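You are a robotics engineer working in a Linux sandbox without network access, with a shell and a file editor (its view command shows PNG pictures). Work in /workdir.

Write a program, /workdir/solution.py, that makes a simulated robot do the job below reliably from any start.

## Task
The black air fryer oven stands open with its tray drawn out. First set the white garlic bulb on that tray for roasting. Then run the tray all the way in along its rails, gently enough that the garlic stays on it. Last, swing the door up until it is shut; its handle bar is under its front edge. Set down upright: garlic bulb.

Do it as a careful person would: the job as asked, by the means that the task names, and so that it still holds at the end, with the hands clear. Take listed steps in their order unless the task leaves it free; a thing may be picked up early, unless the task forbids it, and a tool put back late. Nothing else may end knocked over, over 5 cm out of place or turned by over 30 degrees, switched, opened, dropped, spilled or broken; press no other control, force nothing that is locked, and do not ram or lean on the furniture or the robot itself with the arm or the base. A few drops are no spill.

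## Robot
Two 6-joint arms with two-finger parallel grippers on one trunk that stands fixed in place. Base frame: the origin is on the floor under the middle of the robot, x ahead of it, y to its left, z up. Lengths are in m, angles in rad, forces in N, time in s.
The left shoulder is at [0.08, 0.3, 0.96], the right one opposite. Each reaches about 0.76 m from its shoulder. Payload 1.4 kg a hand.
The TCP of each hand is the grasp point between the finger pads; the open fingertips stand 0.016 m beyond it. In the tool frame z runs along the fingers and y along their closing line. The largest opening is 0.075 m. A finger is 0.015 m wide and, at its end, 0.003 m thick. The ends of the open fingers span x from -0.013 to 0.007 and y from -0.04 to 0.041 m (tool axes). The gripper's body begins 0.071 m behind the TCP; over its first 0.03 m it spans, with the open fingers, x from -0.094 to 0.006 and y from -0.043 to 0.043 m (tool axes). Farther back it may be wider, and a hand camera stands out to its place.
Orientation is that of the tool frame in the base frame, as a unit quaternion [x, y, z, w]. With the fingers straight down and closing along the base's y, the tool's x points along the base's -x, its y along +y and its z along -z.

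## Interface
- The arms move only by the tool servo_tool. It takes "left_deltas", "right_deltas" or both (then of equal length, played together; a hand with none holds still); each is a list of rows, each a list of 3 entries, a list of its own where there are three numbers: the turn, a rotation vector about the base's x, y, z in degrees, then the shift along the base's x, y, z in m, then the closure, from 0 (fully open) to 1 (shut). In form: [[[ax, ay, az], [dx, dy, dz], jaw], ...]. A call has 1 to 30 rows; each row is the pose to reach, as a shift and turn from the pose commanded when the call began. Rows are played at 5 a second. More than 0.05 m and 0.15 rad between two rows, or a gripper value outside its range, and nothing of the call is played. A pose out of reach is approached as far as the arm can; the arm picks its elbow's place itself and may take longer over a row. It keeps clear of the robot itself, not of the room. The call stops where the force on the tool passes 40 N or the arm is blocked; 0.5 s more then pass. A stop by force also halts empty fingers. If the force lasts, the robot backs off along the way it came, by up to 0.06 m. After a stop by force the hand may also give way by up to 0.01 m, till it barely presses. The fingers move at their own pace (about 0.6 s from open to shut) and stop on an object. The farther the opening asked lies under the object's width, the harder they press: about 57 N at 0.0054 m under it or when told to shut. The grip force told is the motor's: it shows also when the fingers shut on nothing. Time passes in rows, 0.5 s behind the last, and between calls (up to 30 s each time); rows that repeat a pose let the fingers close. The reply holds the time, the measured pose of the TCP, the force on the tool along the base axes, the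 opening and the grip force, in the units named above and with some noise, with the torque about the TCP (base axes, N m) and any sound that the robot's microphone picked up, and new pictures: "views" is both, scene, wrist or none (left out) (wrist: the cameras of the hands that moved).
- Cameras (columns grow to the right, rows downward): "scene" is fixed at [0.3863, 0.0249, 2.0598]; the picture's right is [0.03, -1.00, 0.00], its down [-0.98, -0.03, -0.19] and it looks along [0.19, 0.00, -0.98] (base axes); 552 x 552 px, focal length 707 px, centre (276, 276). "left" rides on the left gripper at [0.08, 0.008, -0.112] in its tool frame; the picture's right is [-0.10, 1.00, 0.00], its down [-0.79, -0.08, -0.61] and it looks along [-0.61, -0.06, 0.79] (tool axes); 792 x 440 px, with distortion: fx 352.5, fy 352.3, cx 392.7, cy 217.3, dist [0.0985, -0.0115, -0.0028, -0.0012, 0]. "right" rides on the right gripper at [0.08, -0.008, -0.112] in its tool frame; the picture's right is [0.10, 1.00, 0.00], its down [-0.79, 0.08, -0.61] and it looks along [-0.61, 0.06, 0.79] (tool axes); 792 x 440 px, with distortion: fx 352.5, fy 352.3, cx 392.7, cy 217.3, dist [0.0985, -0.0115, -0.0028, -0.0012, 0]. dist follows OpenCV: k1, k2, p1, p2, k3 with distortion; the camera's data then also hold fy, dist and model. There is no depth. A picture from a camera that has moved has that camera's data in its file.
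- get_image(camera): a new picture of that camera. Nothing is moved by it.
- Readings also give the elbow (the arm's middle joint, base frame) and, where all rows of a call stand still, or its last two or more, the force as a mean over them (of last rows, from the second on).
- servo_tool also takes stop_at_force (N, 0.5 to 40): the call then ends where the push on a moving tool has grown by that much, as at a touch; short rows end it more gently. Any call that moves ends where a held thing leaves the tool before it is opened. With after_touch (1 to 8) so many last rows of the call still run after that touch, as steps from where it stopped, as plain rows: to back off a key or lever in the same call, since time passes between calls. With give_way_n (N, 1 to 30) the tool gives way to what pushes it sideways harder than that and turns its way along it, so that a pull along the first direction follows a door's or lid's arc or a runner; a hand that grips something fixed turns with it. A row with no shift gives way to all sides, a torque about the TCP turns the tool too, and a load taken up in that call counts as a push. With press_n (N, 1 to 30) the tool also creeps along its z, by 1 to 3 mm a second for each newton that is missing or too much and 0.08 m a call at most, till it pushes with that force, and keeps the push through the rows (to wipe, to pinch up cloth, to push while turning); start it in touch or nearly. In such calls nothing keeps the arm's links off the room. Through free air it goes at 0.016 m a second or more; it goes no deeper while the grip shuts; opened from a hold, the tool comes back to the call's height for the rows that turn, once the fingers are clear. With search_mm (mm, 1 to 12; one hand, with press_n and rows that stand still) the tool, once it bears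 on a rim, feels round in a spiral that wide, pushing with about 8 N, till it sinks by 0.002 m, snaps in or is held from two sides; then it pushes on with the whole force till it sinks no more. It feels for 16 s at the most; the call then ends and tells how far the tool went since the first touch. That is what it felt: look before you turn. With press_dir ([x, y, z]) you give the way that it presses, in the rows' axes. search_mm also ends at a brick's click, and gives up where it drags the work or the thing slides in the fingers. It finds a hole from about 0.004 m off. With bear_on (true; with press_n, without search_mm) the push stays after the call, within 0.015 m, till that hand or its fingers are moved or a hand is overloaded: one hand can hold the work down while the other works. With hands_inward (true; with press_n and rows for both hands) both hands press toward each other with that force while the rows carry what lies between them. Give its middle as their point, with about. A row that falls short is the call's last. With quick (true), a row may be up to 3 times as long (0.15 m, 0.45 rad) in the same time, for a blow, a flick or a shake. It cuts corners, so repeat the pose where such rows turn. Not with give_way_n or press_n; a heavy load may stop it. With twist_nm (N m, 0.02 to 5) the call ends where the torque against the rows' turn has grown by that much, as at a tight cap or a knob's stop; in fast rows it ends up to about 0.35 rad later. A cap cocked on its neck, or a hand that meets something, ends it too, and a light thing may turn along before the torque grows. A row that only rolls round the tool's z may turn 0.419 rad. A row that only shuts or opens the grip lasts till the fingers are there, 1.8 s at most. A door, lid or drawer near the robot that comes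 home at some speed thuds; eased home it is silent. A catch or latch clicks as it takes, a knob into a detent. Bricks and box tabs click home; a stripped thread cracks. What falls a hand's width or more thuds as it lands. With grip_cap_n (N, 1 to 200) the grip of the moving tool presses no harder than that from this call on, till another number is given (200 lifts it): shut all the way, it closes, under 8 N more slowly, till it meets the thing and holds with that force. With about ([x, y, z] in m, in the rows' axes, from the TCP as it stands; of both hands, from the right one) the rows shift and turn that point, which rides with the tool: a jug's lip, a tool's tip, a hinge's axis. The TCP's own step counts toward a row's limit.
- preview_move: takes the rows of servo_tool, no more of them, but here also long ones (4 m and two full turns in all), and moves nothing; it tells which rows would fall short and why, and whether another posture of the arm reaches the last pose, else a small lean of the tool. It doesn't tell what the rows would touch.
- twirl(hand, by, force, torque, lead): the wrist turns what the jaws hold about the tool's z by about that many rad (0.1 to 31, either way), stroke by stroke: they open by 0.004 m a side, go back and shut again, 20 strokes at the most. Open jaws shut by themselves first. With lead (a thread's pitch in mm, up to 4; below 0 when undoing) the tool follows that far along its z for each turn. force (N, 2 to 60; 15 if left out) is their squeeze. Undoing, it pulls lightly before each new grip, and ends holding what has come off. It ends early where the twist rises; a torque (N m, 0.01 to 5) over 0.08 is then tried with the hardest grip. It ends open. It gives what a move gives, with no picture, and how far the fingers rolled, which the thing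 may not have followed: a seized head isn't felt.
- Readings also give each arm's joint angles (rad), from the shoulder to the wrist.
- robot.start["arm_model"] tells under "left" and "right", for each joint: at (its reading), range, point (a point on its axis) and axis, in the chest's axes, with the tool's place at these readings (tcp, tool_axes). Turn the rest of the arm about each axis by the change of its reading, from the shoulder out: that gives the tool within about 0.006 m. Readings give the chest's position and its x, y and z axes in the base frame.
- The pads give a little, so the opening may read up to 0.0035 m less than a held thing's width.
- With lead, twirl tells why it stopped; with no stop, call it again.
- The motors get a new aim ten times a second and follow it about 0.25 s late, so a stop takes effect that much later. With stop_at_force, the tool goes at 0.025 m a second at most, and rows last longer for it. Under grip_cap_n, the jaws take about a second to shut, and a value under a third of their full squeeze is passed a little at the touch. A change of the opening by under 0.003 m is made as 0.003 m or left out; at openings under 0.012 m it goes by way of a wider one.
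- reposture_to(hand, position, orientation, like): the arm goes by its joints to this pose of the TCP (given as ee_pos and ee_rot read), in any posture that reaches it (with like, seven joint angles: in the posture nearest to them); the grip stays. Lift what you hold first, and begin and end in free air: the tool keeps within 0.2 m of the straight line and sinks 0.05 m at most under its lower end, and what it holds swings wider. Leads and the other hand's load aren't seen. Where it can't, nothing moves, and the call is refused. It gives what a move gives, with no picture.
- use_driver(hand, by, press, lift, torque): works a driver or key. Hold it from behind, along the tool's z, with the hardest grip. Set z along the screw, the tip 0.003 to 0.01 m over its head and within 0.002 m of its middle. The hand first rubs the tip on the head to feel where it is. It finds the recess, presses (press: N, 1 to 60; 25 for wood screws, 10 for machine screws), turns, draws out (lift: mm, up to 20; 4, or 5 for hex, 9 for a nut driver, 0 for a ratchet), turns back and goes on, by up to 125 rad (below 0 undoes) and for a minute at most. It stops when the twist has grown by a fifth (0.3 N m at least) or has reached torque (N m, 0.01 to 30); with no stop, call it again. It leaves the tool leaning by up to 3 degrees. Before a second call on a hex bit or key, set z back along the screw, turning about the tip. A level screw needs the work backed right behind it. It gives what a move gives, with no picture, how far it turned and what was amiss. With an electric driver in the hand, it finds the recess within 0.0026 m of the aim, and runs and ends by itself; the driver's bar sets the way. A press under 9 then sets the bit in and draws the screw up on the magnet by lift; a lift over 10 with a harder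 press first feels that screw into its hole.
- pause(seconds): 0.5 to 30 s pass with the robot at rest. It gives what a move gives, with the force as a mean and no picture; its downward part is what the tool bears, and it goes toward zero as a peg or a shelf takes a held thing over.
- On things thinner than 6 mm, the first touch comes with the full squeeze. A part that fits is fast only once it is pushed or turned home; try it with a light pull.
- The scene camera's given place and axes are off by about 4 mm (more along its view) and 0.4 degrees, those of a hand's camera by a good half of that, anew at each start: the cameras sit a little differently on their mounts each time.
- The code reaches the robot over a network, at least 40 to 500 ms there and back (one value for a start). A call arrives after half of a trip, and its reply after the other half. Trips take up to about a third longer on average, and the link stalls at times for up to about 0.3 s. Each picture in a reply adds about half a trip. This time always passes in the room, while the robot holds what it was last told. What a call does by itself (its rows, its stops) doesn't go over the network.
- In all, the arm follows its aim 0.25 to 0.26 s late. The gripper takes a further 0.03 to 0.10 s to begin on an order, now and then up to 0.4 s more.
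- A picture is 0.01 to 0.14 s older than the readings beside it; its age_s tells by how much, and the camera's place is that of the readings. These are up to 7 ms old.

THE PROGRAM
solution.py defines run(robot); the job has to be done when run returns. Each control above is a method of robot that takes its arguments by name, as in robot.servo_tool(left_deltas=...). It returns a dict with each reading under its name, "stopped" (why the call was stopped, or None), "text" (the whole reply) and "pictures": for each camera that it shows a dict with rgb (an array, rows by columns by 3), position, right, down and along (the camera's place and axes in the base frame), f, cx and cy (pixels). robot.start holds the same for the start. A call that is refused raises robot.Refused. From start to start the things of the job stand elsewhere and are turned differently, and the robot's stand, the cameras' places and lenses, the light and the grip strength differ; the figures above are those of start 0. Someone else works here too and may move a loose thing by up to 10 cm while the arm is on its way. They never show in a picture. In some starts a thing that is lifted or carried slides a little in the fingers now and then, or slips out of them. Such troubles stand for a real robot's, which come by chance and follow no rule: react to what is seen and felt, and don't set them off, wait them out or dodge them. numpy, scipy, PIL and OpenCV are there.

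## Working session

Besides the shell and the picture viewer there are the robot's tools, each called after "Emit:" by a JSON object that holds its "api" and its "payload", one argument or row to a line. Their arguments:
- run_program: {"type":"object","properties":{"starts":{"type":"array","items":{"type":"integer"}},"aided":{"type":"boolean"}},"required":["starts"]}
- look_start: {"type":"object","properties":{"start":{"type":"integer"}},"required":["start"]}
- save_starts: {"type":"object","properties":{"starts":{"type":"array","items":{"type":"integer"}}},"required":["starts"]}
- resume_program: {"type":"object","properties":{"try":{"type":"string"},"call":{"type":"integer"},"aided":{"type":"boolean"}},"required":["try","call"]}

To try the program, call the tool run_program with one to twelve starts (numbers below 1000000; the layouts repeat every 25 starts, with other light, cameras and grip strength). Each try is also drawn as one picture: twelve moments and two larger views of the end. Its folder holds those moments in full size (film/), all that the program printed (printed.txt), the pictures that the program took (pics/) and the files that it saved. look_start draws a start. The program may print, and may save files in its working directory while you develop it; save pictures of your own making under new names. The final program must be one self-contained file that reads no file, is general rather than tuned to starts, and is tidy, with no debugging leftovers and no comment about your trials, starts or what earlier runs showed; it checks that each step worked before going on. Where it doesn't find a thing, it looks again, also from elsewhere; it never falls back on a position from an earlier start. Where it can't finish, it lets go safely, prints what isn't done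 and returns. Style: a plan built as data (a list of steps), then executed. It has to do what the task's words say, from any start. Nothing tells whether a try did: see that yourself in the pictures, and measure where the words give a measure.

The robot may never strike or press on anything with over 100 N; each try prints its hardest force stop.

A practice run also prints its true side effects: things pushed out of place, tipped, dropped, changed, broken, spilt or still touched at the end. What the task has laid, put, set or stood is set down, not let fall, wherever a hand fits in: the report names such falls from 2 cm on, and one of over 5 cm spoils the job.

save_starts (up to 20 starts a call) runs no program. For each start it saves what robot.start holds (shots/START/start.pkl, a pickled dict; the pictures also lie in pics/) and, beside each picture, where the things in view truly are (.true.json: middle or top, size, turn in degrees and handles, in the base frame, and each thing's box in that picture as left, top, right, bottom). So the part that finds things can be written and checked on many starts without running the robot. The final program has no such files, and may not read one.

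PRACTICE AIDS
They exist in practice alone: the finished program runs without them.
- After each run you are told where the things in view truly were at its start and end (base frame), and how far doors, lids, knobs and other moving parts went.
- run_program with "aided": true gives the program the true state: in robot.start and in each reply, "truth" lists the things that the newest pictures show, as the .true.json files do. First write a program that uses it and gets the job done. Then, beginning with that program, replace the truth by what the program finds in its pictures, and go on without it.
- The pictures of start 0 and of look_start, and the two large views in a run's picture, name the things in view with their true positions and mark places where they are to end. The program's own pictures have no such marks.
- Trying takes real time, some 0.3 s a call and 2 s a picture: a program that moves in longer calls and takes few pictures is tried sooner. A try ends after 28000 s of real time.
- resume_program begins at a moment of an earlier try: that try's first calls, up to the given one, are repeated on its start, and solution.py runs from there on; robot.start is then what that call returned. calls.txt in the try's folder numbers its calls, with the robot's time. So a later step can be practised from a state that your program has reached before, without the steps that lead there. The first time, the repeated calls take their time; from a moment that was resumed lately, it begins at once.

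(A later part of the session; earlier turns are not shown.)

```bash
cd /workdir; sed -n 760,1349p solution.py | head -330
```

```text
        self.errors, self.doubts = self.errors + gain @ miss, doubts - gain @ levers.T @ doubts

    def forget(self):
        """Go back to what is known before any look: the fingertips are near their readings, but not their turn."""
        self.errors, self.doubts = np.zeros(12), np.diag(self.DOUBTS ** 2)
        levers = self.levers(*self.home, self.home.position)[:, 3:] * (self.SHIFT_DRIFT == 0)[:, None]
        self.correct(levers, np.zeros(3), 0.004 ** 2 * np.eye(3))

    def place(self, seen, expected, depth_doubt):
        """Take in that what the camera seems to see at one place is at another."""
        position, axes = self.reading
        depth = depth_doubt * (seen - position - axes @ CAMERA)
        self.correct(self.levers(position, axes, seen)[:, 3:], expected - seen,
                     0.001 ** 2 * np.eye(3) + np.outer(depth, depth), self.SHIFT_DRIFT)

    def level(self, oven, guess=None):
        """Correct the hand's turn by the straight lines in the picture just taken, which is then given."""
        view, levers = guess or self.view(), self.levers(*self.reading, self.position)[:, :3]
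        doubt = max(np.sqrt(np.diag(levers.T @ self.doubts @ levers).max()), np.radians(2))
        miss = turn_vector(turn(room_tilt(view, oven, doubt)) @ view.axes @ self.view().axes.T)
        self.correct(levers, miss, np.radians(0.3) ** 2 * np.eye(3), self.TURN_DRIFT)
        return self.view()


# ---------------------------------------------------------------- planning

Spot = namedtuple("Spot", "floor axis price")
Grip = namedtuple("Grip", "roll opening holds pick_pitches put_pitches")
Carry = namedtuple("Carry", "merit room hand opening hold pick_axes goal put_axes")

# The ways to take the garlic: the hand's roll and opening, where the garlic's waist may lie in it, and its pitches.
# The camera under the hand has to clear the counter. Shallow holds let it do so with a flatter hand,
# which reaches farther; a slanted hand, with the camera swung aside, reaches farthest.
LEVEL = Grip(0, FULL_OPENING, np.array([[-0.002, 0, 0.005], [0.003, 0, 0.008], [0.006, 0, 0.011]]),
             np.r_[24:46:2.0, 46:134:4.0], np.r_[0:20:4.0, 20:46:2.0, 46:90:4.0])
DEEP = LEVEL._replace(holds=LEVEL.holds[:1])
SLANTED = [Grip(45 * side, 0.062, np.array([[0.007, -0.003 * side, 0.009]]), np.r_[20:28:2.0], np.r_[22:28:2.0])
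           for side in (-1, 1)]
FAR = 0.7  # from an arm's column: beyond this a level hand runs out of reach
# Moves are rated by the room (m) that they leave, less prices for what else is wrong with them.
AMPLE, SCANT, BARE, TIGHT, HOPELESS = 0.014, 0.006, -0.004, -0.01, -0.015


def box_distance(coordinates, low, high):
    beyond = [np.maximum(a - values, values - b) for values, a, b in zip(coordinates, low, high)]
    return np.sqrt(sum(np.maximum(part, 0) ** 2 for part in beyond)) + np.minimum(np.maximum.reduce(beyond), 0)


def standoff(axes):
    """From a grasp back to the place where the hand waits and looks."""
    fingers = axes[..., 2]
    return -0.1 * unit(np.concatenate([fingers[..., :2], np.minimum(fingers[..., 2:], -0.6)], -1))


def merit_of(room):
    return room + 3 * np.minimum(room - SCANT, 0)


def cheapest(spots, least_price):
    spots = sorted(spots, key=lambda spot: spot.price)[:8]
    return [spot._replace(price=least_price + spot.price - spots[0].price) for spot in spots]


@dataclass
class Kitchen:
    """What has been seen, and the room that it leaves for a hand."""
    oven: Oven = None
    garlic: Bulb = None
    berries: list = field(default_factory=list)

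    def clearance(self, points):
        """How far points are from the things around; floors may be passed more closely."""
        oven = self.oven
        x, y, z = np.ascontiguousarray(np.moveaxis(oven.local(points), -1, 0), np.float32)
        both_sides = (x, np.abs(y), z)
        sin, cos = float(np.sin(oven.door)), float(np.cos(oven.door))
        by_door = ((z - HINGE_Z) * cos - x * sin, np.abs(y), (HINGE_Z - z) * sin - x * cos)
        front = TRAY_FRONT + oven.tray_in
        back, side = front + TRAY_DEPTH, TRAY_HALF_WIDTH
        distances = [
            box_distance((x, z), (COUNTER_EDGE, -9), (9, 0)) + 0.006,
            box_distance(both_sides, (front, -9, 0.03), (back, side, TRAY_FLOOR)) + 0.006,
            box_distance(both_sides, (front, -9, 0.03), (front + 0.01, side, TRAY_RIM)),
            box_distance(both_sides, (front, side - 0.01, 0.03), (back, side, TRAY_RIM)),
            box_distance(by_door, (0, -9, DOOR_INNER), (DOOR_LENGTH, DOOR_HALF_WIDTH, DOOR_OUTER + 0.008)),
            box_distance(by_door, (0, -9, 0), (DOOR_LENGTH, BAR_HALF_LENGTH + 0.01, 0.06)),
            y - COUNTER_END]
        distances += [box_distance(both_sides, corner, (OVEN_DEPTH, OVEN_HALF_WIDTH, OVEN_HEIGHT))
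                      for corner in ((MOUTH_DEPTH, -9, -9), (0, MOUTH_HALF_WIDTH, -9), (0, -9, MOUTH_TOP))]
        distances += [np.sqrt((x - a) ** 2 + (y - b) ** 2 + (z - c) ** 2) - 0.024
                      for a, b, c in map(oven.local, self.berries)]
        return np.minimum.reduce(distances)

    def room(self, hand, position, axes, opening):
        """The least of the clearance and the spare reach on the way into these grasps, up to AMPLE."""
        room = np.minimum(0.7 * hand.spare_reach(position, axes), AMPLE)
        for part in (0, 0.25, 0.5):
            open_ = room > HOPELESS
            points = ((position + part * standoff(axes))[open_][:, None]
                      + hand_shape(opening) @ np.swapaxes(axes[open_], -1, -2))
            room[open_] = np.minimum(room[open_], self.clearance(points).min(-1, initial=AMPLE))
        return room

    def grasps(self, hand, waist, pitches, yaws, grip=DEEP):
        """Tool axes at these pitches and yaws off the arm's heading; for each hold, their room and merit."""
        pitch, yaw = grid(pitches, yaws).T
        axes = attitude(heading(waist - hand.column) + yaw, pitch, grip.roll)
        room = np.array([self.room(hand, waist - axes @ hold, axes, grip.opening) for hold in grip.holds])
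        return axes, room, merit_of(room) - 2e-5 * (np.abs(yaw) + np.abs(pitch - 42))

    def garlic_is_on_tray(self):
        return self.oven.floor_at(self.garlic.waist) > COUNTER_Z + TRAY_BOTTOM

    def garlic_stands_on_tray(self):
        return self.garlic_is_on_tray() and tilt_of(self.garlic.axis) < 20

    def tray_spots(self):
        return [Spot(self.oven.on_tray(back, y, TRAY_FLOOR), Z, 0.03 * np.hypot(back - 0.1, 0.5 * y))
                for back, y in product((0.052, 0.065, 0.08, 0.095), span(0.1, 0.05))]

    def counter_floors(self):
        """The free places on the counter beside the door, a safe way from its edge."""
        around = 0.035 * attitude(np.arange(0, 360, 30), 0)[..., 2] + 0.035 * Z
        floors = self.oven.world(grid(COUNTER_EDGE + np.arange(0.07, 0.14, 0.02), np.arange(-0.45, -0.24, 0.02), [0]))
        return [floor for floor in floors if self.clearance(floor + around).min() > 0.02]

    def relay_spots(self, left):
        """Where the left hand, which reaches the tray best, can take over the upright garlic."""
        spots = []
        for floor in self.counter_floors():
            merit = self.grasps(left, floor + GARLIC_WAIST * Z, [34, 40], span(36, 12))[2]
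            spots.append(Spot(floor, Z, -merit.reshape(2, -1).max(1).mean() - 0.03 * self.oven.local(floor)[0]))
        return cheapest(spots, 0.008)

    def righting_spots(self, right):
        """Where and how a tipped garlic has to lie for the right hand to reach over it and turn it upright."""
        spots = []
        for floor, side in product(self.counter_floors(), (-1, 1)):
            yaws = side * np.array([104, 110, 116])
            merit = self.grasps(right, floor + GARLIC_WAIST * Z, [110, 118, 126], yaws)[2]
            axis = tipped_axis(heading(floor - right.column) + yaws[1], tilt_of(self.garlic.axis))
            spots.append(Spot(floor, axis, -np.maximum(merit, -0.02).mean()))
        return cheapest(spots, 0.02)

    def best_carry(self, hand, spots, grip=LEVEL):
        """The grasp and the spot that leave the most room, and the garlic most nearly as it is wanted there."""
        best, holds = Carry(-np.inf, -np.inf, *[None] * 6), grip.holds
        pick_axes, pick_room, pick_merit = self.grasps(hand, self.garlic.waist, grip.pick_pitches, span(128, 8), grip)
        held = self.garlic.axis @ pick_axes
        swing = np.linalg.norm(turn_vector(pick_axes @ hand.axes.T), axis=1)
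        pick_merit -= 0.006 * held[:, 1] ** 2 + 0.008 * np.clip(swing, 0.1, 0.4) + holds[:, 2:]
        pick_merit[pick_room <= HOPELESS] = -np.inf
        picks = np.flatnonzero(pick_room.max(0) > HOPELESS)
        for floor, axis, price in spots if len(picks) else ():
            yaws = span(45, 9) if axis is Z else span(96, 8)
            put_axes, put_room, put_merit = self.grasps(hand, floor + GARLIC_WAIST * Z, grip.put_pitches, yaws, grip)
            lies = np.einsum("jab,ib->ija", put_axes, held[picks])
            lean = np.abs(tilt_of(lies) - tilt_of(axis))
            astray = np.degrees(np.arccos(np.clip(lies @ axis, -1, 1)))
            wrong = 2e-4 * (astray + lean) + 0.004 * np.maximum(lean - 18, 0) + price
            merit = pick_merit[:, picks, None] + put_merit[:, None] - wrong
            hold, pick, put = np.unravel_index(merit.argmax(), merit.shape)
            if merit.max() > best.merit:
                goal = Bulb(floor + waist_height(tilt_of(lies[pick, put])) * Z, lies[pick, put])
                best = Carry(merit.max(), min(pick_room[hold, picks[pick]], put_room[hold, put]),
                             hand, grip.opening, holds[hold], pick_axes[picks[pick]], goal, put_axes[put])
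        return best

    def next_carry(self, hands, left, right):
        """Onto the tray if that can be done well at once; else a step toward it, on the counter."""
        def best(spots, grip=LEVEL):
            return max((self.best_carry(hand, spots, grip) for hand in hands), key=lambda carry: carry.merit)

        halfway = relays = self.relay_spots(left)
        if tilt_of(self.garlic.axis) > 30:
            halfway = self.righting_spots(right)
            carries = [best(relays), best(halfway)]
        else:
            carries = [best(self.tray_spots())]
            if all(np.linalg.norm((spot.floor - self.garlic.waist)[:2]) > 0.02 for spot in relays[:2]):
                carries.append(best(relays))
        if all(np.linalg.norm(self.garlic.waist - hand.column) > FAR for hand in (left, right)):
            carries += [best(halfway, grip) for grip in SLANTED]
        return max(carries, key=lambda carry: carry.merit)

    def lookouts(self, hand, spread):
        """How well the hand's camera can see the garlic from two sides so far apart (degrees), and the two poses."""
        waist = self.garlic.waist
        back, yaw = grid([0, 0.02, 0.04, 0.08, 0.12], span(80, 8)).T
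        axes = attitude(heading(waist - hand.column) + yaw, np.maximum(45 - 250 * back, 35))
        positions = waist + 0.06 * Z - (0.11 + back)[:, None] * unit(axes[..., 2] * [1, 1, 0])
        shape = positions[:, None] + hand_shape(FULL_OPENING) @ np.swapaxes(axes, -1, -2)
        sight_lines = np.linspace(waist, positions + axes @ CAMERA, 12)[3:]
        usable = np.flatnonzero((hand.spare_reach(positions, axes) > 0.01) & (self.clearance(shape).min(1) > 0.02)
                                & (self.clearance(sight_lines).min(0) > 0.015))
        price = 6000 * back ** 2
        pairs = [(-abs(yaw[b] - yaw[a] - spread) - abs(yaw[a] + yaw[b]) / 80 - price[a] - price[b], a, b)
                 for a, b in product(usable, usable) if yaw[a] <= yaw[b]]
        merit, *pair = max(pairs, default=[-np.inf])
        return merit, [Pose(positions[i], axes[i]) for i in pair]

    def way(self, hand, start, goal, margin, held=None):
        """Poses from start to goal, lifted as far as the things on the way need."""
        positions = np.linspace(start.position, goal.position, 13)
        axes = posture_axes(np.linspace(hand.posture(*start)[1], hand.posture(*goal)[1], len(positions)))
        shape = hand_shape(hand.opening)
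        if held is not None:
            shape = np.concatenate([shape, held + 0.025 * unit(grid(*[[-1, 0.01, 1]] * 3))])
        shape = shape @ np.swapaxes(axes, -1, -2)
        rises = np.arange(0, 0.13, 0.005)
        gaps = np.array([self.clearance((positions + rise * Z)[:, None] + shape).min(1) for rise in rises])
        rise = rises[(np.minimum(gaps, margin) - 0.01 * rises[:, None]).argmax(0)]
        heights = positions[:, 2] + rise
        needed = ndimage.maximum_filter(np.where(rise > 0, heights, 0), 5)
        positions[:, 2] = np.maximum(heights, needed)
        return list(map(Pose, positions, axes))


# ---------------------------------------------------------------- the job

SURE_OUTLINE, GOOD_OUTLINE, GOOD_EDGES = 0.45, 0.31, 0.4
FINGERTIP = 0.016 * Z

# The door's swing: its angle, the hand's yaw and pitch (degrees), and how far the
# command leads the soft wrist to bear the door's weight (m). First the hand turns
# with the bar; then it lets the bar pivot in a light grip and comes level.
DOOR_LIFT = [(79, 0, 26, 0.04), (73, 0, 32, 0.045), (65, 0, 39, 0.045), (57, 0, 46, 0.045), (52, 0, 50, 0.045)]
DOOR_CLOSE = [(54, 0, 35, 0.025), (54, 0, 20, 0.025), (54, -3, 8, 0.03), (46, -6, 6, 0.05), (38, -9, 4, 0.045),
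              (30, -12, 2, 0.035), (22, -15, 0, 0.025), (14, -15, 0, 0.015), (6, -15, 0, 0.005), (2, -15, 0, 0)]
DOOR_LOWER = [(14, -15, 0, 0.01), (30, -12, 2, 0.02), (46, -6, 6, 0.025), (58, 0, 15, 0.025), (70, 0, 22, 0.02),
              (82, 0, 25, 0)]


def require(condition, complaint):
    if not condition:
        raise Trouble(complaint)


def require_sight(hand, condition, complaint):
    """A hand that does not see what it expects may be wrong about itself."""
    if not condition:
        hand.forget()
        raise Trouble(complaint)


class Job:
    def __init__(self, robot):
        self.hands = self.left, self.right = Hand(robot, "left"), Hand(robot, "right")
        self.kitchen = Kitchen()
        self.maybe_tipped = self.maybe_fallen = False
        self.spreads = cycle((104, 88, 64))

    @property
    def oven(self):
        return self.kitchen.oven

    # ---- moving and looking

    def rest(self, hand):
        goal = Pose(np.array([0.33, 0.93 * hand.column[1], 1.03]), attitude(0, 45))
        if np.linalg.norm(hand.position - goal.position) > 0.04:
            hand.go(*(self.kitchen.way(hand, hand.pose, goal, 0.02)[1:] if self.oven else [goal]), speed=0.2)

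    def clear_hands(self):
        for hand in self.hands:
            self.rest(hand)

    def travel(self, hand, goal):
        self.rest(self.left if hand is self.right else self.right)
        if np.linalg.norm(hand.lag) > 0.015:
            hand.settle()
        require(hand.go(*self.kitchen.way(hand, hand.pose, goal, 0.03)[1:], speed=0.2), "the hand's way is blocked")

    def overviews(self):
        """Pictures of the counter, each with its way to find the oven: the scene camera's, then each hand's."""
        self.clear_hands()
        self.right.play([self.right.aim], views="scene")
        view = View(self.right.reply["pictures"]["scene"])
        for hand in self.hands:
            hand.hide_in(view)
        yield view, find_oven_from_above
        for hand in (self.right, self.left):
            hand.go((np.array([0.46, 0.55 * hand.column[1], 1.15]), attitude(0, 95)))
            hand.look()
            view = hand.level(self.oven or Oven(X))
            self.rest(hand)
            yield view, find_oven_from_front

    def survey(self):
        """Find the things. Gives the picture that shows the garlic."""
        for view, find_oven in self.overviews():
            self.kitchen.oven = self.oven or find_oven(view)
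            garlic = self.oven and find_garlic(view, self.oven)
            if garlic and garlic.match > SURE_OUTLINE:
                self.kitchen.garlic, self.kitchen.berries = garlic, find_berries(view)
                return view
        raise Trouble(f"the {'garlic' if self.oven else 'oven'} is nowhere in sight")

    def view_garlic(self, hand):
        """A picture of the garlic, with the hand's turn corrected: roughly by where
        the garlic shows in it, then finely by the straight lines around it."""
        seen, guess = fit_garlic(hand.look(), self.kitchen.garlic, 0.05), copy(hand)
        if seen.match > GOOD_OUTLINE:
            guess.place(seen.waist, self.kitchen.garlic.waist, 0.1)
        return hand.level(self.oven, guess.view())

    def inspect(self):
        """Find the garlic, and see from above and from two sides how it lies."""
        views, spread = [self.survey()], next(self.spreads)
        _, poses, hand = max(((*self.kitchen.lookouts(hand, spread), hand) for hand in self.hands),
                             key=lambda lookout: lookout[0])
        require(poses, "no hand can get a look at the garlic")
        for pose in poses:
            self.travel(hand, pose)
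            views.append(self.view_garlic(hand))
        lie = fit_lie(views, self.kitchen.garlic.waist, 0.028)
        require_sight(hand, lie.match > GOOD_OUTLINE, "the garlic is not where it was")
        waist = self.oven.resting(views[0].eye, lie.waist)
        self.kitchen.garlic = Bulb(waist + (waist_height(tilt_of(lie.axis)) - GARLIC_WAIST) * Z, lie.axis)

    def sight_garlic(self, hand, view, reach):
        """Correct where the hand is taken to be by the garlic's outline, if that fits best within reach.

        The wider the reach, the likelier a chance match, so the better the outline has to fit.
        """
        garlic = self.kitchen.garlic
        seen = best_fit(fit_garlic(view, garlic, search) for search in (reach, 0.05))
        require_sight(hand, seen.match > 0.2 + 4 * reach and np.linalg.norm(seen.waist - garlic.waist) < reach + 0.008,
                      "the garlic is not where it was")
        hand.place(seen.waist, garlic.waist, 0.03)
```

```bash
cd /workdir; sed -n 1090,1349p solution.py; cut -c1-60 runs/056_start94/calls.txt | sed -n 120,170p
```

```text
    def sight_oven(self, hand, edges_of, reach):
        """Correct where the hand is taken to be by some of the oven's edges."""
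        hand.look()
        view = hand.level(self.oven)
        edges = edges_of(self.oven, view.eye)
        shift, match = align_edges(view, edges, (reach,) * 3, reach / 8)
        require_sight(hand, match > GOOD_EDGES, "the oven's edges are not where they should be")
        middle = np.mean([edge[:2] for edge in edges], (0, 1))
        hand.place(middle + shift, middle, 0.005)

    # ---- the garlic

    def approach(self):
        """Plan the next carry and go to its start; plan it anew once the hand's errors are known.

        A tight grasp is taken only when no better one turns up.
        """
        for least_room in (BARE, BARE, BARE, TIGHT):
            carry = self.kitchen.next_carry(self.hands, *self.hands)
            hand, planned = carry.hand, carry.pick_axes
            require(carry.room > HOPELESS, "the garlic is out of reach")
            position = self.kitchen.garlic.waist - planned @ carry.hold + standoff(planned)
            self.travel(hand, Pose(position, planned))
            self.sight_garlic(hand, self.view_garlic(hand), 0.028)
            carry = self.kitchen.next_carry([hand], *self.hands)
            if carry.room > least_room and np.linalg.norm(turn_vector(carry.pick_axes @ planned.T)) < 0.2:
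                return carry
        raise Trouble("no way to take the garlic was found")

    def pick(self, carry):
        """Close in on the garlic by sight and grip it. Gives the garlic's waist in tool axes."""
        hand, axes, waist = carry.hand, carry.pick_axes, self.kitchen.garlic.waist
        grasp = waist - axes @ carry.hold

        def held():
            return (waist - hand.position) @ hand.axes * [1, 0, 1]

        hand.ease(grasp + 0.45 * standoff(axes), axes, 0.009)
        hand.grip(carry.opening, rows=1)
        self.sight_garlic(hand, hand.look(), 0.01)
        hand.ease(grasp, axes)
        require(np.linalg.norm(held() - carry.hold) < 0.013, "the fingers did not get round the garlic")
        hand.grip(0, rows=1)
        require_sight(hand, GARLIC_WIDTH < hand.opening < 0.06, "the fingers missed the garlic")
        require(hand.holds(GARLIC_WIDTH) and np.linalg.norm(held() - carry.hold) < 0.011,
                "the fingers have no good hold of the garlic")
        return held()

    def lower(self, hand, position):
        """Lower the hand toward a position, and on till the garlic in it stands firm."""
        hand.nudge(position + 0.012 * Z - hand.position, speed=0.04)
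        heights = [hand.position[2]]
        for _ in range(14):
            require(hand.holds(STEM_WIDTH), "the garlic slipped from the fingers")
            hand.nudge(-0.0035 * Z)
            heights.append(hand.position[2])
            if len(heights) > 2 and heights[-3] - heights[-1] < 0.0018 and hand.lag[2] < -0.006:
                break
        hand.nudge(hand.lag * [0, 0, -0.6])

    def set_down(self, carry, held):
        """Carry the garlic to its goal; take it back if it slides in the fingers or the way is barred twice."""
        hand, start, gripped = carry.hand, carry.hand.pose, carry.hand.opening
        end = goal = Pose(carry.goal.waist - carry.put_axes @ held, carry.put_axes)
        here = Pose(start.position + 0.025 * Z, start.axes)
        for stops in range(4):
            above = Pose(end.position + 0.025 * Z, end.axes)
            arrived = hand.go(here, *self.kitchen.way(hand, here, above, 0.028, held), above, speed=0.12)
            require(hand.holds(STEM_WIDTH), "the garlic slipped from the fingers")
            if arrived:
                break
            here, end = hand.pose, goal if stops == 0 and hand.holds(GARLIC_WIDTH) else start
        self.lower(hand, end.position)
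        require(hand.holds(gripped - 0.005), "the garlic slid in the fingers")
        require(end is goal, "the garlic did not get to its place")

    def move_garlic(self):
        """One carry: onto the tray, or to where it can be taken better.

        A garlic that stands on the tray is taken again only if it fell there and the hand has room.
        """
        kitchen = self.kitchen
        if self.maybe_tipped:
            self.inspect()
        else:
            self.survey()
        self.maybe_tipped = True
        if kitchen.garlic_stands_on_tray():
            if not self.maybe_fallen or kitchen.best_carry(self.left, kitchen.tray_spots()).room < 0:
                return
        carry = self.approach()
        hand = carry.hand
        try:
            held = self.pick(carry)
            self.maybe_fallen = True
            self.set_down(carry, held)
            self.maybe_fallen = False
        finally:
            if hand.closure:
                hand.grip(carry.opening)
            hand.go((hand.position + 0.7 * standoff(hand.axes), hand.axes), speed=0.08)
            hand.grip(FULL_OPENING, rows=1)
        kitchen.garlic, self.maybe_tipped = carry.goal, carry.opening < FULL_OPENING or tilt_of(carry.goal.axis) > 12

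    def garlic_on_tray(self):
        if self.kitchen.garlic_is_on_tray():
            self.maybe_tipped = True
            self.inspect()
        return self.kitchen.garlic_stands_on_tray()

    # ---- the tray

    def run_tray_in(self):
        """Push the tray by its front rim with the fingertips, slowly, till it stops."""
        hand, oven, y, inward = self.left, self.oven, 0.06, self.oven.axes @ X

        def tip_at(x, z, yaw, pitch):
            axes = attitude(yaw, pitch, -90)
            return Pose(oven.world([x, y, z]) - axes @ FINGERTIP, axes)

        def tip_x():
            return oven.local(hand.position + hand.axes @ FINGERTIP)[0]

        self.travel(hand, Pose(oven.world([-0.333, 0, 0.106]), attitude(-10, 30)))
        self.sight_oven(hand, front_edges, 0.03)
        hand.grip(0.008, rows=1)
        try:
            hand.go(tip_at(-0.285, 0.105, -10, 22), tip_at(TRAY_FRONT - 0.037, 0.094, -10, 22))
            if oven.tray_in == 0:
                self.sight_oven(hand, tray_front_edges, 0.008)
            hand.ease(*tip_at(TRAY_FRONT - 0.012, 0.085, -10, 22), 0.002)
            hand.go(tip_at(TRAY_FRONT + TRAY_TRAVEL - 0.012, 0.085, -12, 12), speed=0.05)
            stalls = 0
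            for _ in range(20):
                before = tip_x()
                hand.nudge(0.003 * inward)
                stalls = stalls + 1 if tip_x() - before < 0.001 else 0
                if stalls >= 2 and hand.lag @ inward > 0.008:
                    break
            oven.tray_in = min(tip_x() - TRAY_FRONT, TRAY_TRAVEL)
        finally:
            hand.go(tip_at(min(tip_x(), -0.085), 0.105, -10, 15), tip_at(-0.3, 0.105, -10, 15))
            hand.grip(FULL_OPENING, rows=1)
        require(stalls >= 2 and oven.tray_in > TRAY_TRAVEL - 0.014, "the tray did not reach its stop")
        oven.tray_in = TRAY_TRAVEL

    def garlic_inside(self):
        """Whether the garlic has gone in with the tray and stands on it, seen from up to three places."""
        hand, oven = self.left, self.oven
        places = [oven.on_tray(back, y, TRAY_FLOOR + GARLIC_WAIST) for back, y in grid([0.06, 0.16], span(0.12, 0.04))]
        for yaw in (0, -15, 15):
            self.travel(hand, Pose(oven.on_tray(0.06, 0, 0.17) - 0.28 * attitude(yaw, 0)[:, 2], attitude(yaw, 38)))
            hand.look()
            view = hand.level(oven)
            seen = best_fit(fit_garlic(view, Bulb(place), 0.025) for place in places)
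            if seen.match > GOOD_OUTLINE:
                return True
        return False

    # ---- the door

    def take_bar(self, y):
        """Slide the lower finger along the counter under the handle bar, and grip. Gives the bar in tool axes."""
        hand, oven = self.left, self.oven
        axes, opening, inward = attitude(0, 25, -90), 0.021, oven.axes @ X
        lower_tip = FINGERTIP - np.sign(axes[2, 1]) * (opening / 2 + 0.003) * Y
        hand.grip(opening, rows=1)
        hand.ease(oven.world([-0.268, y, 0.006]) - axes @ lower_tip, axes)
        hand.nudge(-0.014 * Z, speed=0.03)
        bar, short = oven.on_door(BAR_ALONG, y, BAR_OUT), np.inf
        for _ in range(6):
            before, short = short, (bar - hand.position - hand.axes @ lower_tip) @ inward + 0.004
            if short < (0.004 if before - short < 0.0012 else 0.0015) or hand.lag @ inward > 0.005:
                break
            hand.nudge((short - 0.004 if short > 0.012 else min(short, 0.003)) * inward, speed=0.03)
        hand.nudge(0.008 * inward + (0.016 - hand.lag[2]) * Z, speed=0.03)
        for force in (15, 60):
            hand.grip(0, force, rows=1)
        depth = (bar - hand.position) @ inward / (hand.axes[:, 2] @ inward)
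        require(hand.holds(BAR_WIDTH) and hand.opening < 0.017 and depth < 0.011, "the fingers missed the handle bar")
        return depth * Z

    def shut_door(self):
        """Swing the door up by its bar and press it home. If it won't go, let it down again gently."""
        hand, oven, y, inward = self.left, self.oven, -0.005, self.oven.axes @ X

        def swing(rows):
            poses = []
            for angle, yaw, pitch, lead in rows:
                position = oven.on_door(BAR_ALONG, y, BAR_OUT, np.radians(angle)) - attitude(yaw, pitch, -90) @ bar
                up = 0.45 * Z - 0.55 * attitude(yaw, pitch)[:, 0]
                poses.append((position + lead * up, attitude(yaw, pitch - 131 * lead, -90)))
            done = hand.go(*poses, speed=0.07)
            return done and hand.holds(BAR_WIDTH)

        def door_angle():
            x, _, z = oven.local(hand.position + hand.axes @ bar)
            return np.degrees(np.arctan2(-x, z - HINGE_Z) - np.arctan2(BAR_OUT, BAR_ALONG))

        self.travel(hand, Pose(oven.world([-0.3, y, 0.07]), attitude(0, 25, -90)))
        self.sight_oven(hand, front_edges, 0.012)
        try:
            bar = self.take_bar(y)
            raised = swing(DOOR_LIFT) and door_angle() < 62
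            hand.grip(0, 10, rows=1)
            if not (raised and swing(DOOR_CLOSE) and door_angle() < 8):
                if hand.holds(BAR_WIDTH):
                    swing([row for row in DOOR_LOWER if row[0] >= min(door_angle(), 82)])
                raise Trouble("the door did not swing shut")
            presses = 11
            while presses and hand.lag @ inward < 0.012:
                hand.nudge(0.003 * inward)
                presses = min(presses - 1, 2) if "click" in hand.reply["text"] else presses - 1
        finally:
            hand.grip(FULL_OPENING if hand.position[2] > COUNTER_Z + 0.1 else 0.03)
            hand.nudge(-0.07 * hand.axes[:, 2])
            hand.grip(FULL_OPENING, rows=1)

    def door_is_shut(self):
        """Whether the handle bar, let go of, is where a shut door has it."""
        self.left.look()
        view, shut = self.left.level(self.oven), replace(self.oven, door=0.0)
        shift, match = align_edges(view, handle_edges(shut, view.eye), (0.02,) * 3, 0.0025)
        if match > GOOD_EDGES and np.linalg.norm(shift) < 0.012:
            self.kitchen.oven = shut
        return self.oven is shut

    def hands_are_clear(self):
        return all(self.kitchen.clearance(hand.position + hand_shape(hand.opening) @ hand.axes.T).min() > 0.02
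                   for hand in self.hands)


Step = namedtuple("Step", "goal action check tries")
PLAN = [Step("set the garlic upright on the tray", Job.move_garlic, Job.garlic_on_tray, 24),
        Step("run the tray all the way in", Job.run_tray_in, Job.garlic_inside, 2),
        Step("swing the door shut", Job.shut_door, Job.door_is_shut, 3),
        Step("take the hands clear", Job.clear_hands, Job.hands_are_clear, 2)]


def carry_out(robot, job, step):
    """Do a step, again if need be, till its check says that it has worked."""
    for _ in range(step.tries):
        try:
            step.action(job)
            if step.check(job):
                return True
        except (Trouble, robot.Refused, ValueError, IndexError, cv2.error) as trouble:
            print(f"Trying to {step.goal}: {trouble}.")
    return False


def run(robot):
    job = Job(robot)
    for index, step in enumerate(PLAN):
        if not carry_out(robot, job, step):
            carry_out(robot, job, PLAN[-1])
            print("Not done:", "; ".join(step.goal for step in PLAN[index:-1] or [step]))
            return
    print("Done.")
120 204.6 s servo_tool
121 206.7 s servo_tool
122 207.5 s servo_tool
123 208.3 s servo_tool
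124 209.2 s servo_tool
125 215.3 s servo_tool
```

```bash
cd /workdir/runs; for d in 056_start*; do echo $d $(wc -l < $d/calls.txt) $(grep pause $d/calls.txt | tr '\n' ';') last: $(tail -1 $d/calls.txt); done; tail -45 056_start95/calls.txt | tr '\n' ';'; echo; ls /workdir/dev; cat /workdir/dev/build.py
```

```text
056_start100 286 27 67.4 s pause;83 164.9 s pause; last: 286 553.1 s servo_tool
056_start101 162 last: 162 285.9 s servo_tool
056_start102 138 last: 138 294.1 s servo_tool
056_start103 131 last: 131 261.7 s servo_tool
056_start104 92 last: 92 181.8 s servo_tool
056_start105 118 last: 118 209.7 s servo_tool
056_start94 125 99 174.5 s pause; last: 125 215.3 s servo_tool
056_start95 293 18 33.9 s pause;45 94.0 s pause;80 178.7 s pause;106 239.0 s pause;132 300.1 s pause;158 360.8 s pause;267 565.6 s pause; last: 293 604.0 s servo_tool
056_start96 85 last: 85 169.0 s servo_tool
056_start97 123 last: 123 212.3 s servo_tool
056_start98 119 last: 119 218.2 s servo_tool
056_start99 122 last: 122 221.0 s servo_tool
249 528.5 s servo_tool;250 529.3 s servo_tool;251 530.1 s servo_tool;252 530.8 s servo_tool;253 534.8 s servo_tool;254 536.0 s servo_tool;255 541.6 s servo_tool;256 542.4 s servo_tool;257 543.2 s servo_tool;258 550.8 s servo_tool;259 551.6 s servo_tool;260 552.4 s servo_tool;261 557.0 s servo_tool;262 558.5 s servo_tool;263 559.3 s servo_tool;264 560.1 s servo_tool;265 561.4 s servo_tool;266 562.5 s servo_tool;267 565.6 s pause;268 566.8 s servo_tool;269 567.5 s servo_tool;270 568.3 s servo_tool;271 569.5 s servo_tool;272 570.8 s servo_tool;273 571.6 s servo_tool;274 575.4 s servo_tool;275 576.2 s servo_tool;276 582.9 s servo_tool;277 584.0 s servo_tool;278 584.8 s servo_tool;279 585.6 s servo_tool;280 586.3 s servo_tool;281 587.1 s servo_tool;282 587.9 s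 servo_tool;283 588.6 s servo_tool;284 589.4 s servo_tool;285 590.2 s servo_tool;286 591.1 s servo_tool;287 592.1 s servo_tool;288 593.1 s servo_tool;289 595.4 s servo_tool;290 596.2 s servo_tool;291 596.9 s servo_tool;292 597.7 s servo_tool;293 604.0 s servo_tool;
a1.py
a10.py
a11.py
a12.py
a13.py
a2.py
a3.py
a4.py
a5.py
a6.py
a7.py
a8.py
a9.py
build.py
c1.py
c2.py
c3.py
c4.py
c5.py
c6.py
c7.py
crop.py
dbg.py
e1.py
e10.py
e11.py
e12.py
e13.py
e14.py
e15.py
e2.py
e3.py
e4.py
e5.py
e6.py
e7.py
e8.py
e9.py
e9a.py
errs.pkl
final_v1.py
final_v2.py
fits.pkl
kin.py
lay.py
lg.py
lg2.py
lg3.py
lib0.py
mont.py
mv.py
p1_base.py
p1_v1.py
p1_v2.py
p1_v3.py
p2_v1.py
p2_v2.py
p2_vision.py
p3_hand.py
p3_v3.py
p3_v4.py
p3_v5.py
p3_v6.py
p3_v7.py
p4_plan.py
p4_rolled.py
p4_rolled2.py
p4_v3.py
p4_v4.py
p4_v5.py
p4_v6.py
p5_old.py
p5_rolled.py
p5_rolled2.py
p5_steps.py
p5_v2.py
p5_v3.py
p5_v4.py
p5_v5.py
p5_v6.py
p5_v7.py
p5_v8.py
p5_v9.py
pn.pkl
scene_eval.pkl
sm.sh
t1.py
t10.py
t11.py
t12.py
t13.py
t14.py
t15.py
t16.py
t17.py
t18.py
t19.py
t2.py
t20.py
t21.py
t22.py
t23.py
t24.py
t25.py
t26.py
t27.py
t28.py
t29.py
t3.py
t30.py
t31.py
t32.py
t33.py
t34.py
t35.py
t36.py
t37.py
t38.py
t39.py
t4.py
t40.py
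t41.py
t42.py
t5.py
t6.py
t7.py
t8.py
t9.py
tv.py
vis0.py
wrist.pkl
wrist2.pkl
import sys,re
# build.py [final] parts...
args=sys.argv[1:];final=args[:1]==['final'];args=args[final:]
parts=args or ['p1_base.py','p2_vision.py','p3_hand.py','p4_plan.py','p5_steps.py']
s=''.join(open('/workdir/dev/'+p).read().rstrip()+'\n\n\n' for p in parts).rstrip()+'\n'
if final: s=''.join(l for l in s.splitlines(True) if not l.rstrip().endswith('#dbg'))
else: s+=open('/workdir/dev/dbg.py').read()
open('/workdir/solution.py','w').write(s);compile(s,'s','exec');print(len(s.splitlines()),'lines')
```

View /workdir/runs/056_start95/film.png

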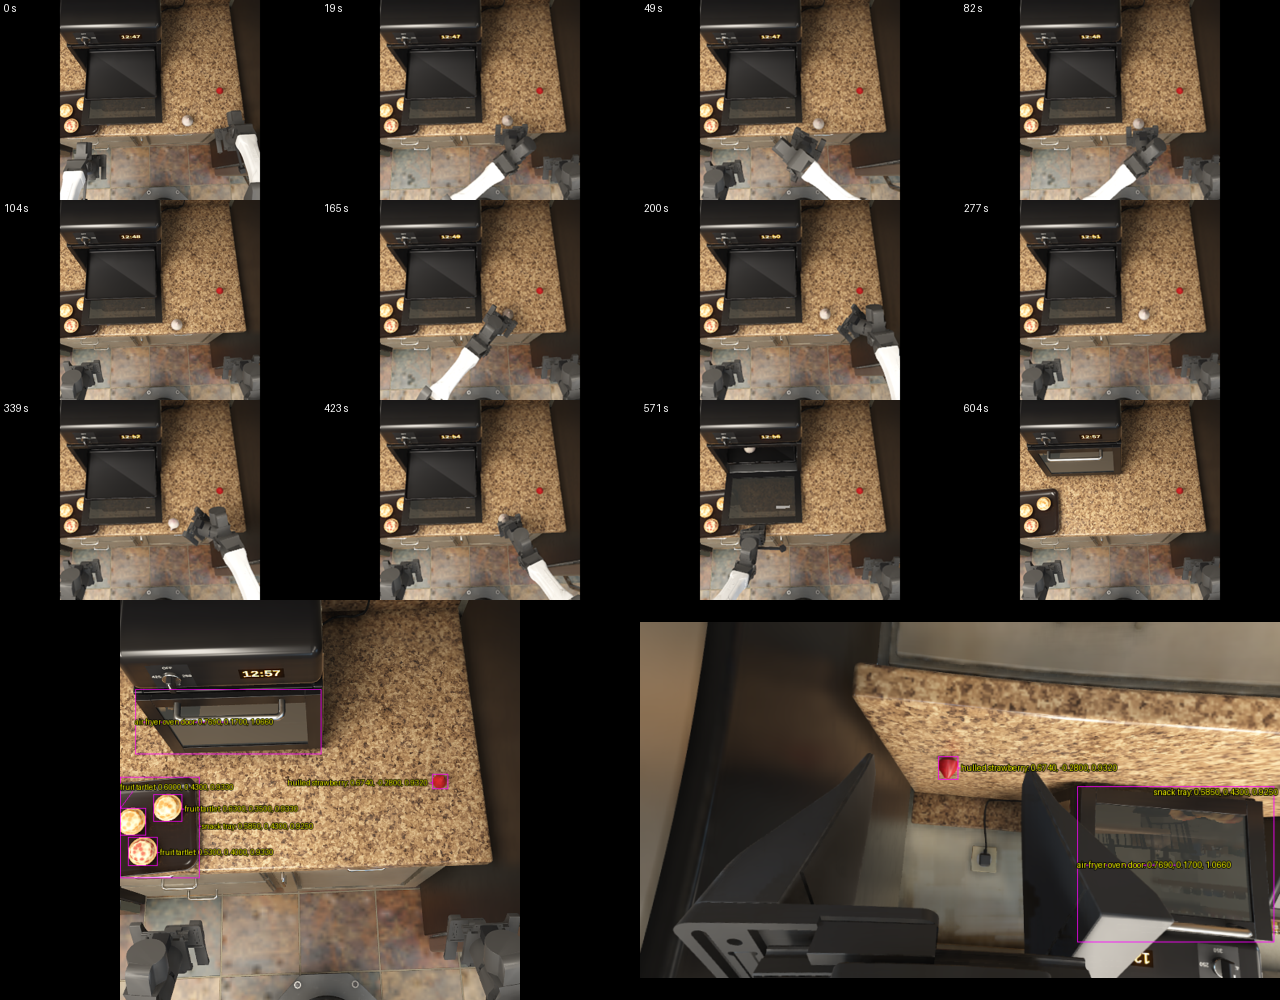

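```bash
cd /workdir; cat > solution.py <<'EOF'
def run(robot):
    s = robot.start
    print(s["text"])
    print({k: s[k] for k in s if k.startswith("left_") or k == "stopped"})
    r = robot.servo_tool(left_deltas=[[[0, 0, 0], [0, 0, 0], 0.72]], views="both")
    print(r["left_ee_pos"], r["left_wrist_force"])
EOF
```

```text
(no output)
```

Emit:
{"api": "resume_program", "payload": {
  "try": "056_start94",
  "call": 98
}}

```text
start 94: the program ran to its end; ended at 172 s after 1 calls; force stops 1, the hardest at 40 N; side effects: none; picture: runs/057_start94/film.png
truly, at the start (base frame, m): garlic bulb middle [0.745, -0.131, 0.943], turned -63.0 degrees; air fryer oven tray top [0.745, 0.17, 0.993], turned -90.0 degrees; air fryer oven tray middle [0.745, 0.17, 0.993], slid to 0.17 (shut 0.0, open 0.17); air fryer oven door middle [0.642, 0.17, 0.948], turned to 81.8 degrees (shut 0.0, open 88.0); fruit tartlet middle [0.53, 0.4, 0.933]; hulled strawberry middle [0.625, -0.198, 0.932], turned -180.0 degrees; snack tray middle [0.585, 0.43, 0.925], turned -176.0 degrees; fruit tartlet middle [0.55, 0.5, 0.933]; fruit tartlet middle [0.6, 0.43, 0.933]; fruit tartlet middle [0.63, 0.351, 0.932]; fruit tartlet middle [0.63, 0.51, 0.933]; can drawer middle [0.744, -0.11, 0.746], slid to 0.0 (shut 0.0, open 0.432)
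truly, at the end (base frame, m): garlic bulb middle [0.864, 0.17, 1.023], turned -49.0 degrees; air fryer oven tray middle [0.915, 0.17, 0.993], slid to 0.0 (shut 0.0, open 0.17); air fryer oven door middle [0.642, 0.17, 0.948], turned to 81.9 degrees (shut 0.0, open 88.0); fruit tartlet middle [0.63, 0.351, 0.932]; fruit tartlet middle [0.53, 0.4, 0.933]; snack tray middle [0.585, 0.43, 0.925], turned -176.0 degrees; fruit tartlet middle [0.6, 0.43, 0.933]; hulled strawberry middle [0.625, -0.198, 0.932], turned -180.0 degrees; fruit tartlet middle [0.55, 0.5, 0.933]; fruit tartlet middle [0.63, 0.51, 0.933]; utensil top drawer middle [0.744, 0.427, 0.743], slid to 0.0 (shut 0.0, open 0.432); can drawer middle [0.744, -0.11, 0.746], slid to 0.0 (shut 0.0, open 0.432); air fryer oven dial middle [0.769, 0.26, 1.245], turned to 0.0 degrees (shut 0.0, open 270.0)
truly, parts that move: air fryer oven tray slides from 0 (shut) to 170 (open) mm: 170 at the start, -0 to 170 on the way, 0 at the end; air fryer oven door turns from 0 (shut) to 88 (open) degrees: 81.8 at the start, 81.8 to 81.9 on the way, 81.9 at the end; can drawer slides from 0 (shut) to 432 (open) mm: 0 at the start, 0 to 0 on the way, 0 at the end; air fryer oven dial turns from 0 (shut) to 270 (open) degrees: 0 at the start, 0 to 0 on the way, 0 at the end; utensil top drawer slides from 0 (shut) to 432 (open) mm: 0 at the start, 0 to 0 on the way, 0 at the end
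time: 171.4
left_ee_pos: [0.5143, 0.161, 0.9287]
left_ee_rot: [-0.593, 0.597, -0.374, 0.391]
left_wrist_force: [0.0, -0.4, 0.3]
left_moment: [0.01, -0.02, 0.01]
left_gripper_width: 0.0226
left_grip_force: 0.2
left_joint angles: [0.312, 0.232, 0.0, 2.407, -0.618, 1.873, 1.689]
left_elbow: [0.1369, 0.2751, 1.2169]
right_ee_pos: [0.3353, -0.2739, 1.0284]
right_ee_rot: [0.002, 0.912, -0.008, 0.409]
right_wrist_force: [-0.7, -0.6, -1.0]
right_moment: [-0.02, -0.01, 0.0]
right_gripper_width: 0.075
right_grip_force: 0.2
right_joint angles: [0.159, -0.565, 0.0, 2.222, 0.649, 1.705, 0.103]
right_elbow: [-0.0599, -0.319, 1.183]
left joints allow a turn about the tool's z of: [3.84, -0.349]
chest position: [-0.0, -0.0, 0.96]
chest axes: [[1.0, 0.0, 0.0], [0.0, 1.0, 0.0], [0.0, 0.0, 1.0]]
stops so far: 1, the hardest at 40 N
stopped in row 4 (left hand): the force on the tool passed its limit at 40 N (the readings are from after the stop); the commanded pose is now the measured one
{'stopped': 'stopped in row 4 (left hand): the force on the tool passed its limit at 40 N (the readings are from after the stop); the commanded pose is now the measured one', 'left_ee_pos': [0.5143, 0.161, 0.9287], 'left_ee_rot': [-0.593, 0.597, -0.374, 0.391], 'left_wrist_force': [0.0, -0.4, 0.3], 'left_moment': [0.01, -0.02, 0.01], 'left_gripper_width': 0.0226, 'left_grip_force': 0.2, 'left_joint angles': [0.312, 0.232, 0.0, 2.407, -0.618, 1.873, 1.689], 'left_elbow': [0.1369, 0.2751, 1.2169]}
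[0.5143, 0.161, 0.9286] [-0.1, 0.5, -0.3]
```

Emit:
{"api": "resume_program", "payload": {
  "try": "056_start94",
  "call": 97
}}

```text
start 94: the program ran to its end; ended at 171 s after 1 calls; force stops 0; side effects: none; picture: runs/058_start94/film.png
truly, at the start (base frame, m): garlic bulb middle [0.745, -0.131, 0.943], turned -63.0 degrees; air fryer oven tray top [0.745, 0.17, 0.993], turned -90.0 degrees; air fryer oven tray middle [0.745, 0.17, 0.993], slid to 0.17 (shut 0.0, open 0.17); air fryer oven door middle [0.642, 0.17, 0.948], turned to 81.8 degrees (shut 0.0, open 88.0); fruit tartlet middle [0.53, 0.4, 0.933]; hulled strawberry middle [0.625, -0.198, 0.932], turned -180.0 degrees; snack tray middle [0.585, 0.43, 0.925], turned -176.0 degrees; fruit tartlet middle [0.55, 0.5, 0.933]; fruit tartlet middle [0.6, 0.43, 0.933]; fruit tartlet middle [0.63, 0.351, 0.932]; fruit tartlet middle [0.63, 0.51, 0.933]; can drawer middle [0.744, -0.11, 0.746], slid to 0.0 (shut 0.0, open 0.432)
truly, at the end (base frame, m): garlic bulb middle [0.864, 0.17, 1.023], turned -49.0 degrees; air fryer oven tray middle [0.915, 0.17, 0.993], slid to 0.0 (shut 0.0, open 0.17); air fryer oven door middle [0.642, 0.17, 0.948], turned to 81.9 degrees (shut 0.0, open 88.0); fruit tartlet middle [0.63, 0.351, 0.932]; fruit tartlet middle [0.53, 0.4, 0.933]; snack tray middle [0.585, 0.43, 0.925], turned -176.0 degrees; fruit tartlet middle [0.6, 0.43, 0.933]; hulled strawberry middle [0.625, -0.198, 0.932], turned -180.0 degrees; fruit tartlet middle [0.55, 0.5, 0.933]; fruit tartlet middle [0.63, 0.51, 0.933]; utensil top drawer middle [0.744, 0.427, 0.743], slid to 0.0 (shut 0.0, open 0.432); can drawer middle [0.744, -0.11, 0.746], slid to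 0.0 (shut 0.0, open 0.432); air fryer oven dial middle [0.769, 0.26, 1.245], turned to 0.0 degrees (shut 0.0, open 270.0)
truly, parts that move: air fryer oven tray slides from 0 (shut) to 170 (open) mm: 170 at the start, -0 to 170 on the way, 0 at the end; air fryer oven door turns from 0 (shut) to 88 (open) degrees: 81.8 at the start, 81.8 to 81.9 on the way, 81.9 at the end; can drawer slides from 0 (shut) to 432 (open) mm: 0 at the start, 0 to 0 on the way, 0 at the end; air fryer oven dial turns from 0 (shut) to 270 (open) degrees: 0 at the start, 0 to 0 on the way, 0 at the end; utensil top drawer slides from 0 (shut) to 432 (open) mm: 0 at the start, 0 to 0 on the way, 0 at the end
time: 170.2
left_ee_pos: [0.5056, 0.1619, 0.9282]
left_ee_rot: [-0.594, 0.599, -0.369, 0.39]
left_wrist_force: [-0.7, -0.7, 3.8]
left_moment: [0.05, 0.09, 0.05]
left_gripper_width: 0.0226
left_grip_force: 0.2
left_joint angles: [0.319, 0.202, 0.0, 2.436, -0.607, 1.88, 1.689]
left_elbow: [0.1289, 0.2771, 1.2189]
right_ee_pos: [0.3353, -0.2739, 1.0284]
right_ee_rot: [0.002, 0.912, -0.008, 0.409]
right_wrist_force: [0.4, -0.4, -0.4]
right_moment: [-0.02, -0.02, 0.0]
right_gripper_width: 0.075
right_grip_force: 0.2
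right_joint angles: [0.159, -0.565, 0.0, 2.222, 0.649, 1.705, 0.103]
right_elbow: [-0.0599, -0.319, 1.183]
left joints allow a turn about the tool's z of: [3.84, -0.349]
chest position: [-0.0, -0.0, 0.96]
chest axes: [[1.0, 0.0, 0.0], [0.0, 1.0, 0.0], [0.0, 0.0, 1.0]]
{'stopped': None, 'left_ee_pos': [0.5056, 0.1619, 0.9282], 'left_ee_rot': [-0.594, 0.599, -0.369, 0.39], 'left_wrist_force': [-0.7, -0.7, 3.8], 'left_moment': [0.05, 0.09, 0.05], 'left_gripper_width': 0.0226, 'left_grip_force': 0.2, 'left_joint angles': [0.319, 0.202, 0.0, 2.436, -0.607, 1.88, 1.689], 'left_elbow': [0.1289, 0.2771, 1.2189]}
[0.5056, 0.1619, 0.9283] [-0.5, -0.1, 2.8]
```

```bash
cd /workdir; cp dev/final_v2.py solution.py; md5sum solution.py; cat dev/dbg.py | head -80
```

```text
678634bf06d984150c528e376faacf65  solution.py

# ---- development only
import pickle as _pickle
np.set_printoptions(precision=4, suppress=True, linewidth=200)
_LOG = []
_TXT = open("notes.txt", "w")
def note(*a):
    print(f"[{len(_LOG)-1}]", *[(x.round(4) if isinstance(x, np.ndarray) else round(float(x), 3) if isinstance(x, float) else x) for x in a], file=_TXT, flush=True)
def mm(v):
    return (np.asarray(v) * 1000).round(1)
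def ypr(R):
    return Rotation.from_matrix(R @ np.array([-Z, Y, X])).as_euler("ZYX", degrees=True).round(1)
def overlay(view, name, edges=(), bulb=None):
    im = (255 * (view.rgb / 255) ** .8).astype("uint8").copy()
    for a, b, _ in edges:
        cv2.polylines(im, [(view.project(np.linspace(a, b, 8)) * 16).astype(np.int32)], False, (0, 255, 0), 1, cv2.LINE_AA, 4)
    if bulb is not None:
        for q in garlic_outline(view, bulb.waist, bulb.axis)[0]:
            cv2.circle(im, tuple((q * 16).astype(int).tolist()), 12, (0, 255, 0), -1, cv2.LINE_AA, 4)
    if im.shape[1] > 600:
        im = im[::-1, ::-1]
    cv2.imwrite(f"ov_{len(_LOG)-1:03d}_{name}.jpg", im[..., ::-1])
def keep(views, waist):
    _pickle.dump(([dict(v.__dict__, rgb=v.rgb.astype("uint8"), grey=None, free=v.free > .5) for v in views], waist), open(f"lie_{len(_LOG)-1:03d}.pkl", "wb"))
class Spy:
    def __init__(self, robot):
        self._r = robot; self.Refused = robot.Refused; self.start = robot.start; _LOG.append(("start", {}, robot.start)); self.truth = robot.start.get("truth")
    def __getattr__(self, name):
        def call(**kw):
            r = getattr(self._r, name)(**kw)
            if "heard" in r["text"]: print("  HEARD", [l for l in r["text"].split("\n") if "heard" in l], file=_TXT)
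            _LOG.append((name, kw, r))
            if r.get("truth"): self.truth = r["truth"]
            for h in ("left", "right"):
                if h + "_deltas" in kw:
                    extra = [l for l in r["text"].split("\n") if not l.startswith(("left", "right", "chest", "time", "truth", "stop"))]
                    rows = kw[h + "_deltas"]
                    print(f"    c{len(_LOG)-1} {h[0]} t{r['time']} n{len(rows)} d{mm(rows[-1][1])} j{rows[-1][2]:.2f} -> {mm(r[h+'_ee_pos'])} F{r[h+'_wrist_force']} w{r[h+'_gripper_width']} g{r[h+'_grip_force']} {(r['stopped'] or '')[:90]} {str(extra)[:300] if extra else ''}", file=_TXT, flush=True)
            return r
        return call
def true_of(robot, name):
    if name == "garlic":
        return [(t["centre"], t["tilt"]) for t in robot.truth or () if t["name"] == "garlic bulb"]
    return [t["now"] for t in robot.truth or () if t["name"] == "air fryer oven " + name and "now" in t]
_run = run
def run(robot):
    try:
        spy = Spy(robot)
        if robot.start["time"] > 0:
            note("resumed", list(robot.start), list(robot.start["pictures"]))
            spy.start = dict(robot.start, pictures={n: robot.get_image(camera=n)["pictures"][n] for n in ("left", "right")})
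        _run(spy)
    finally:
        _pickle.dump(_LOG, open("log.pkl", "wb"))
```

```bash
cd /workdir/runs; ls -d 0[45]* | awk -F_ '{print $1}' | uniq -c | tr '\n' ';'; echo; grep -l "passed its limit" */notes.txt | tr '\n' ' '; echo; for f in $(grep -l "passed its limit" 0[345]*/notes.txt); do echo == $f; grep -B3 -A2 "passed its limit" $f | cut -c1-200 | head -14; done 2>/dev/null | head -120
```

```text
      1 040;      1 041;      1 042;      3 043;      3 044;      2 045;      4 046;      7 047;      1 048;      4 049;      4 050;      1 051;      1 052;      1 053;      1 054;      1 055;     12 056;      1 057;      1 058;
006_start0/notes.txt 006_start13/notes.txt 007_start0/notes.txt 008_start0/notes.txt 008_start13/notes.txt 010_start1/notes.txt 010_start21/notes.txt 010_start23/notes.txt 024_start37/notes.txt 027_start37/notes.txt 029_start44/notes.txt 
```

```bash
cd /workdir/runs; for d in 04[4-9]_* 05[0-6]_*; do n=$(wc -l < $d/calls.txt); p=$(grep pause $d/calls.txt | awk -v n=$n '{if (n-$1<45) printf "%d ", n-$1}'); [ -n "$p" ] && echo $d n=$n pauses-from-end: $p; done; grep -n -A26 "def take_bar" /workdir/dev/p5_steps.py
```

```text
046_start69 n=96 pauses-from-end: 31 6
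049_start69 n=146 pauses-from-end: 15
056_start94 n=125 pauses-from-end: 26
056_start95 n=293 pauses-from-end: 26
292:    def take_bar(self, y):
293-        """Slide the lower finger along the counter under the handle bar, and grip. Gives the bar in tool axes."""
294-        hand, oven = self.left, self.oven
295-        axes, opening, inward = attitude(0, 25, -90), 0.021, oven.axes @ X
296-        lower_tip = FINGERTIP - np.sign(axes[2, 1]) * (opening / 2 + 0.003) * Y
297-        hand.grip(opening, rows=1)
298-        hand.ease(oven.world([-0.268, y, 0.006]) - axes @ lower_tip, axes)
299-        hand.nudge(-0.014 * Z, speed=0.03)
300-        bar, short = oven.on_door(BAR_ALONG, y, BAR_OUT), np.inf
301-        for _ in range(6):
302-            before, short = short, (bar - hand.position - hand.axes @ lower_tip) @ inward + 0.004
303-            note('in', mm(oven.local(hand.position + hand.axes @ lower_tip)), mm(hand.lag))  #dbg
304-            if short < (0.004 if before - short < 0.0012 else 0.0015) or hand.lag @ inward > 0.005:
305-                break
306-            hand.nudge((short - 0.004 if short > 0.012 else min(short, 0.003)) * inward, speed=0.03)
307-        hand.nudge(0.008 * inward + (0.016 - hand.lag[2]) * Z, speed=0.03)
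308-        note('in', mm(oven.local(hand.position + hand.axes @ lower_tip)), mm(hand.lag))  #dbg
309-        for force in (15, 60):
310-            hand.grip(0, force, rows=1)
311-        depth = (bar - hand.position) @ inward / (hand.axes[:, 2] @ inward)
312-        note('bar', mm(depth), hand.opening, mm(oven.local(hand.position)))  #dbg
313-        require(hand.holds(BAR_WIDTH) and hand.opening < 0.017 and depth < 0.011, "the fingers missed the handle bar")
314-        return depth * Z
315-
316-    def shut_door(self):
317-        """Swing the door up by its bar and press it home. If it won't go, let it down again gently."""
318-        hand, oven, y, inward = self.left, self.oven, -0.005, self.oven.axes @ X
```

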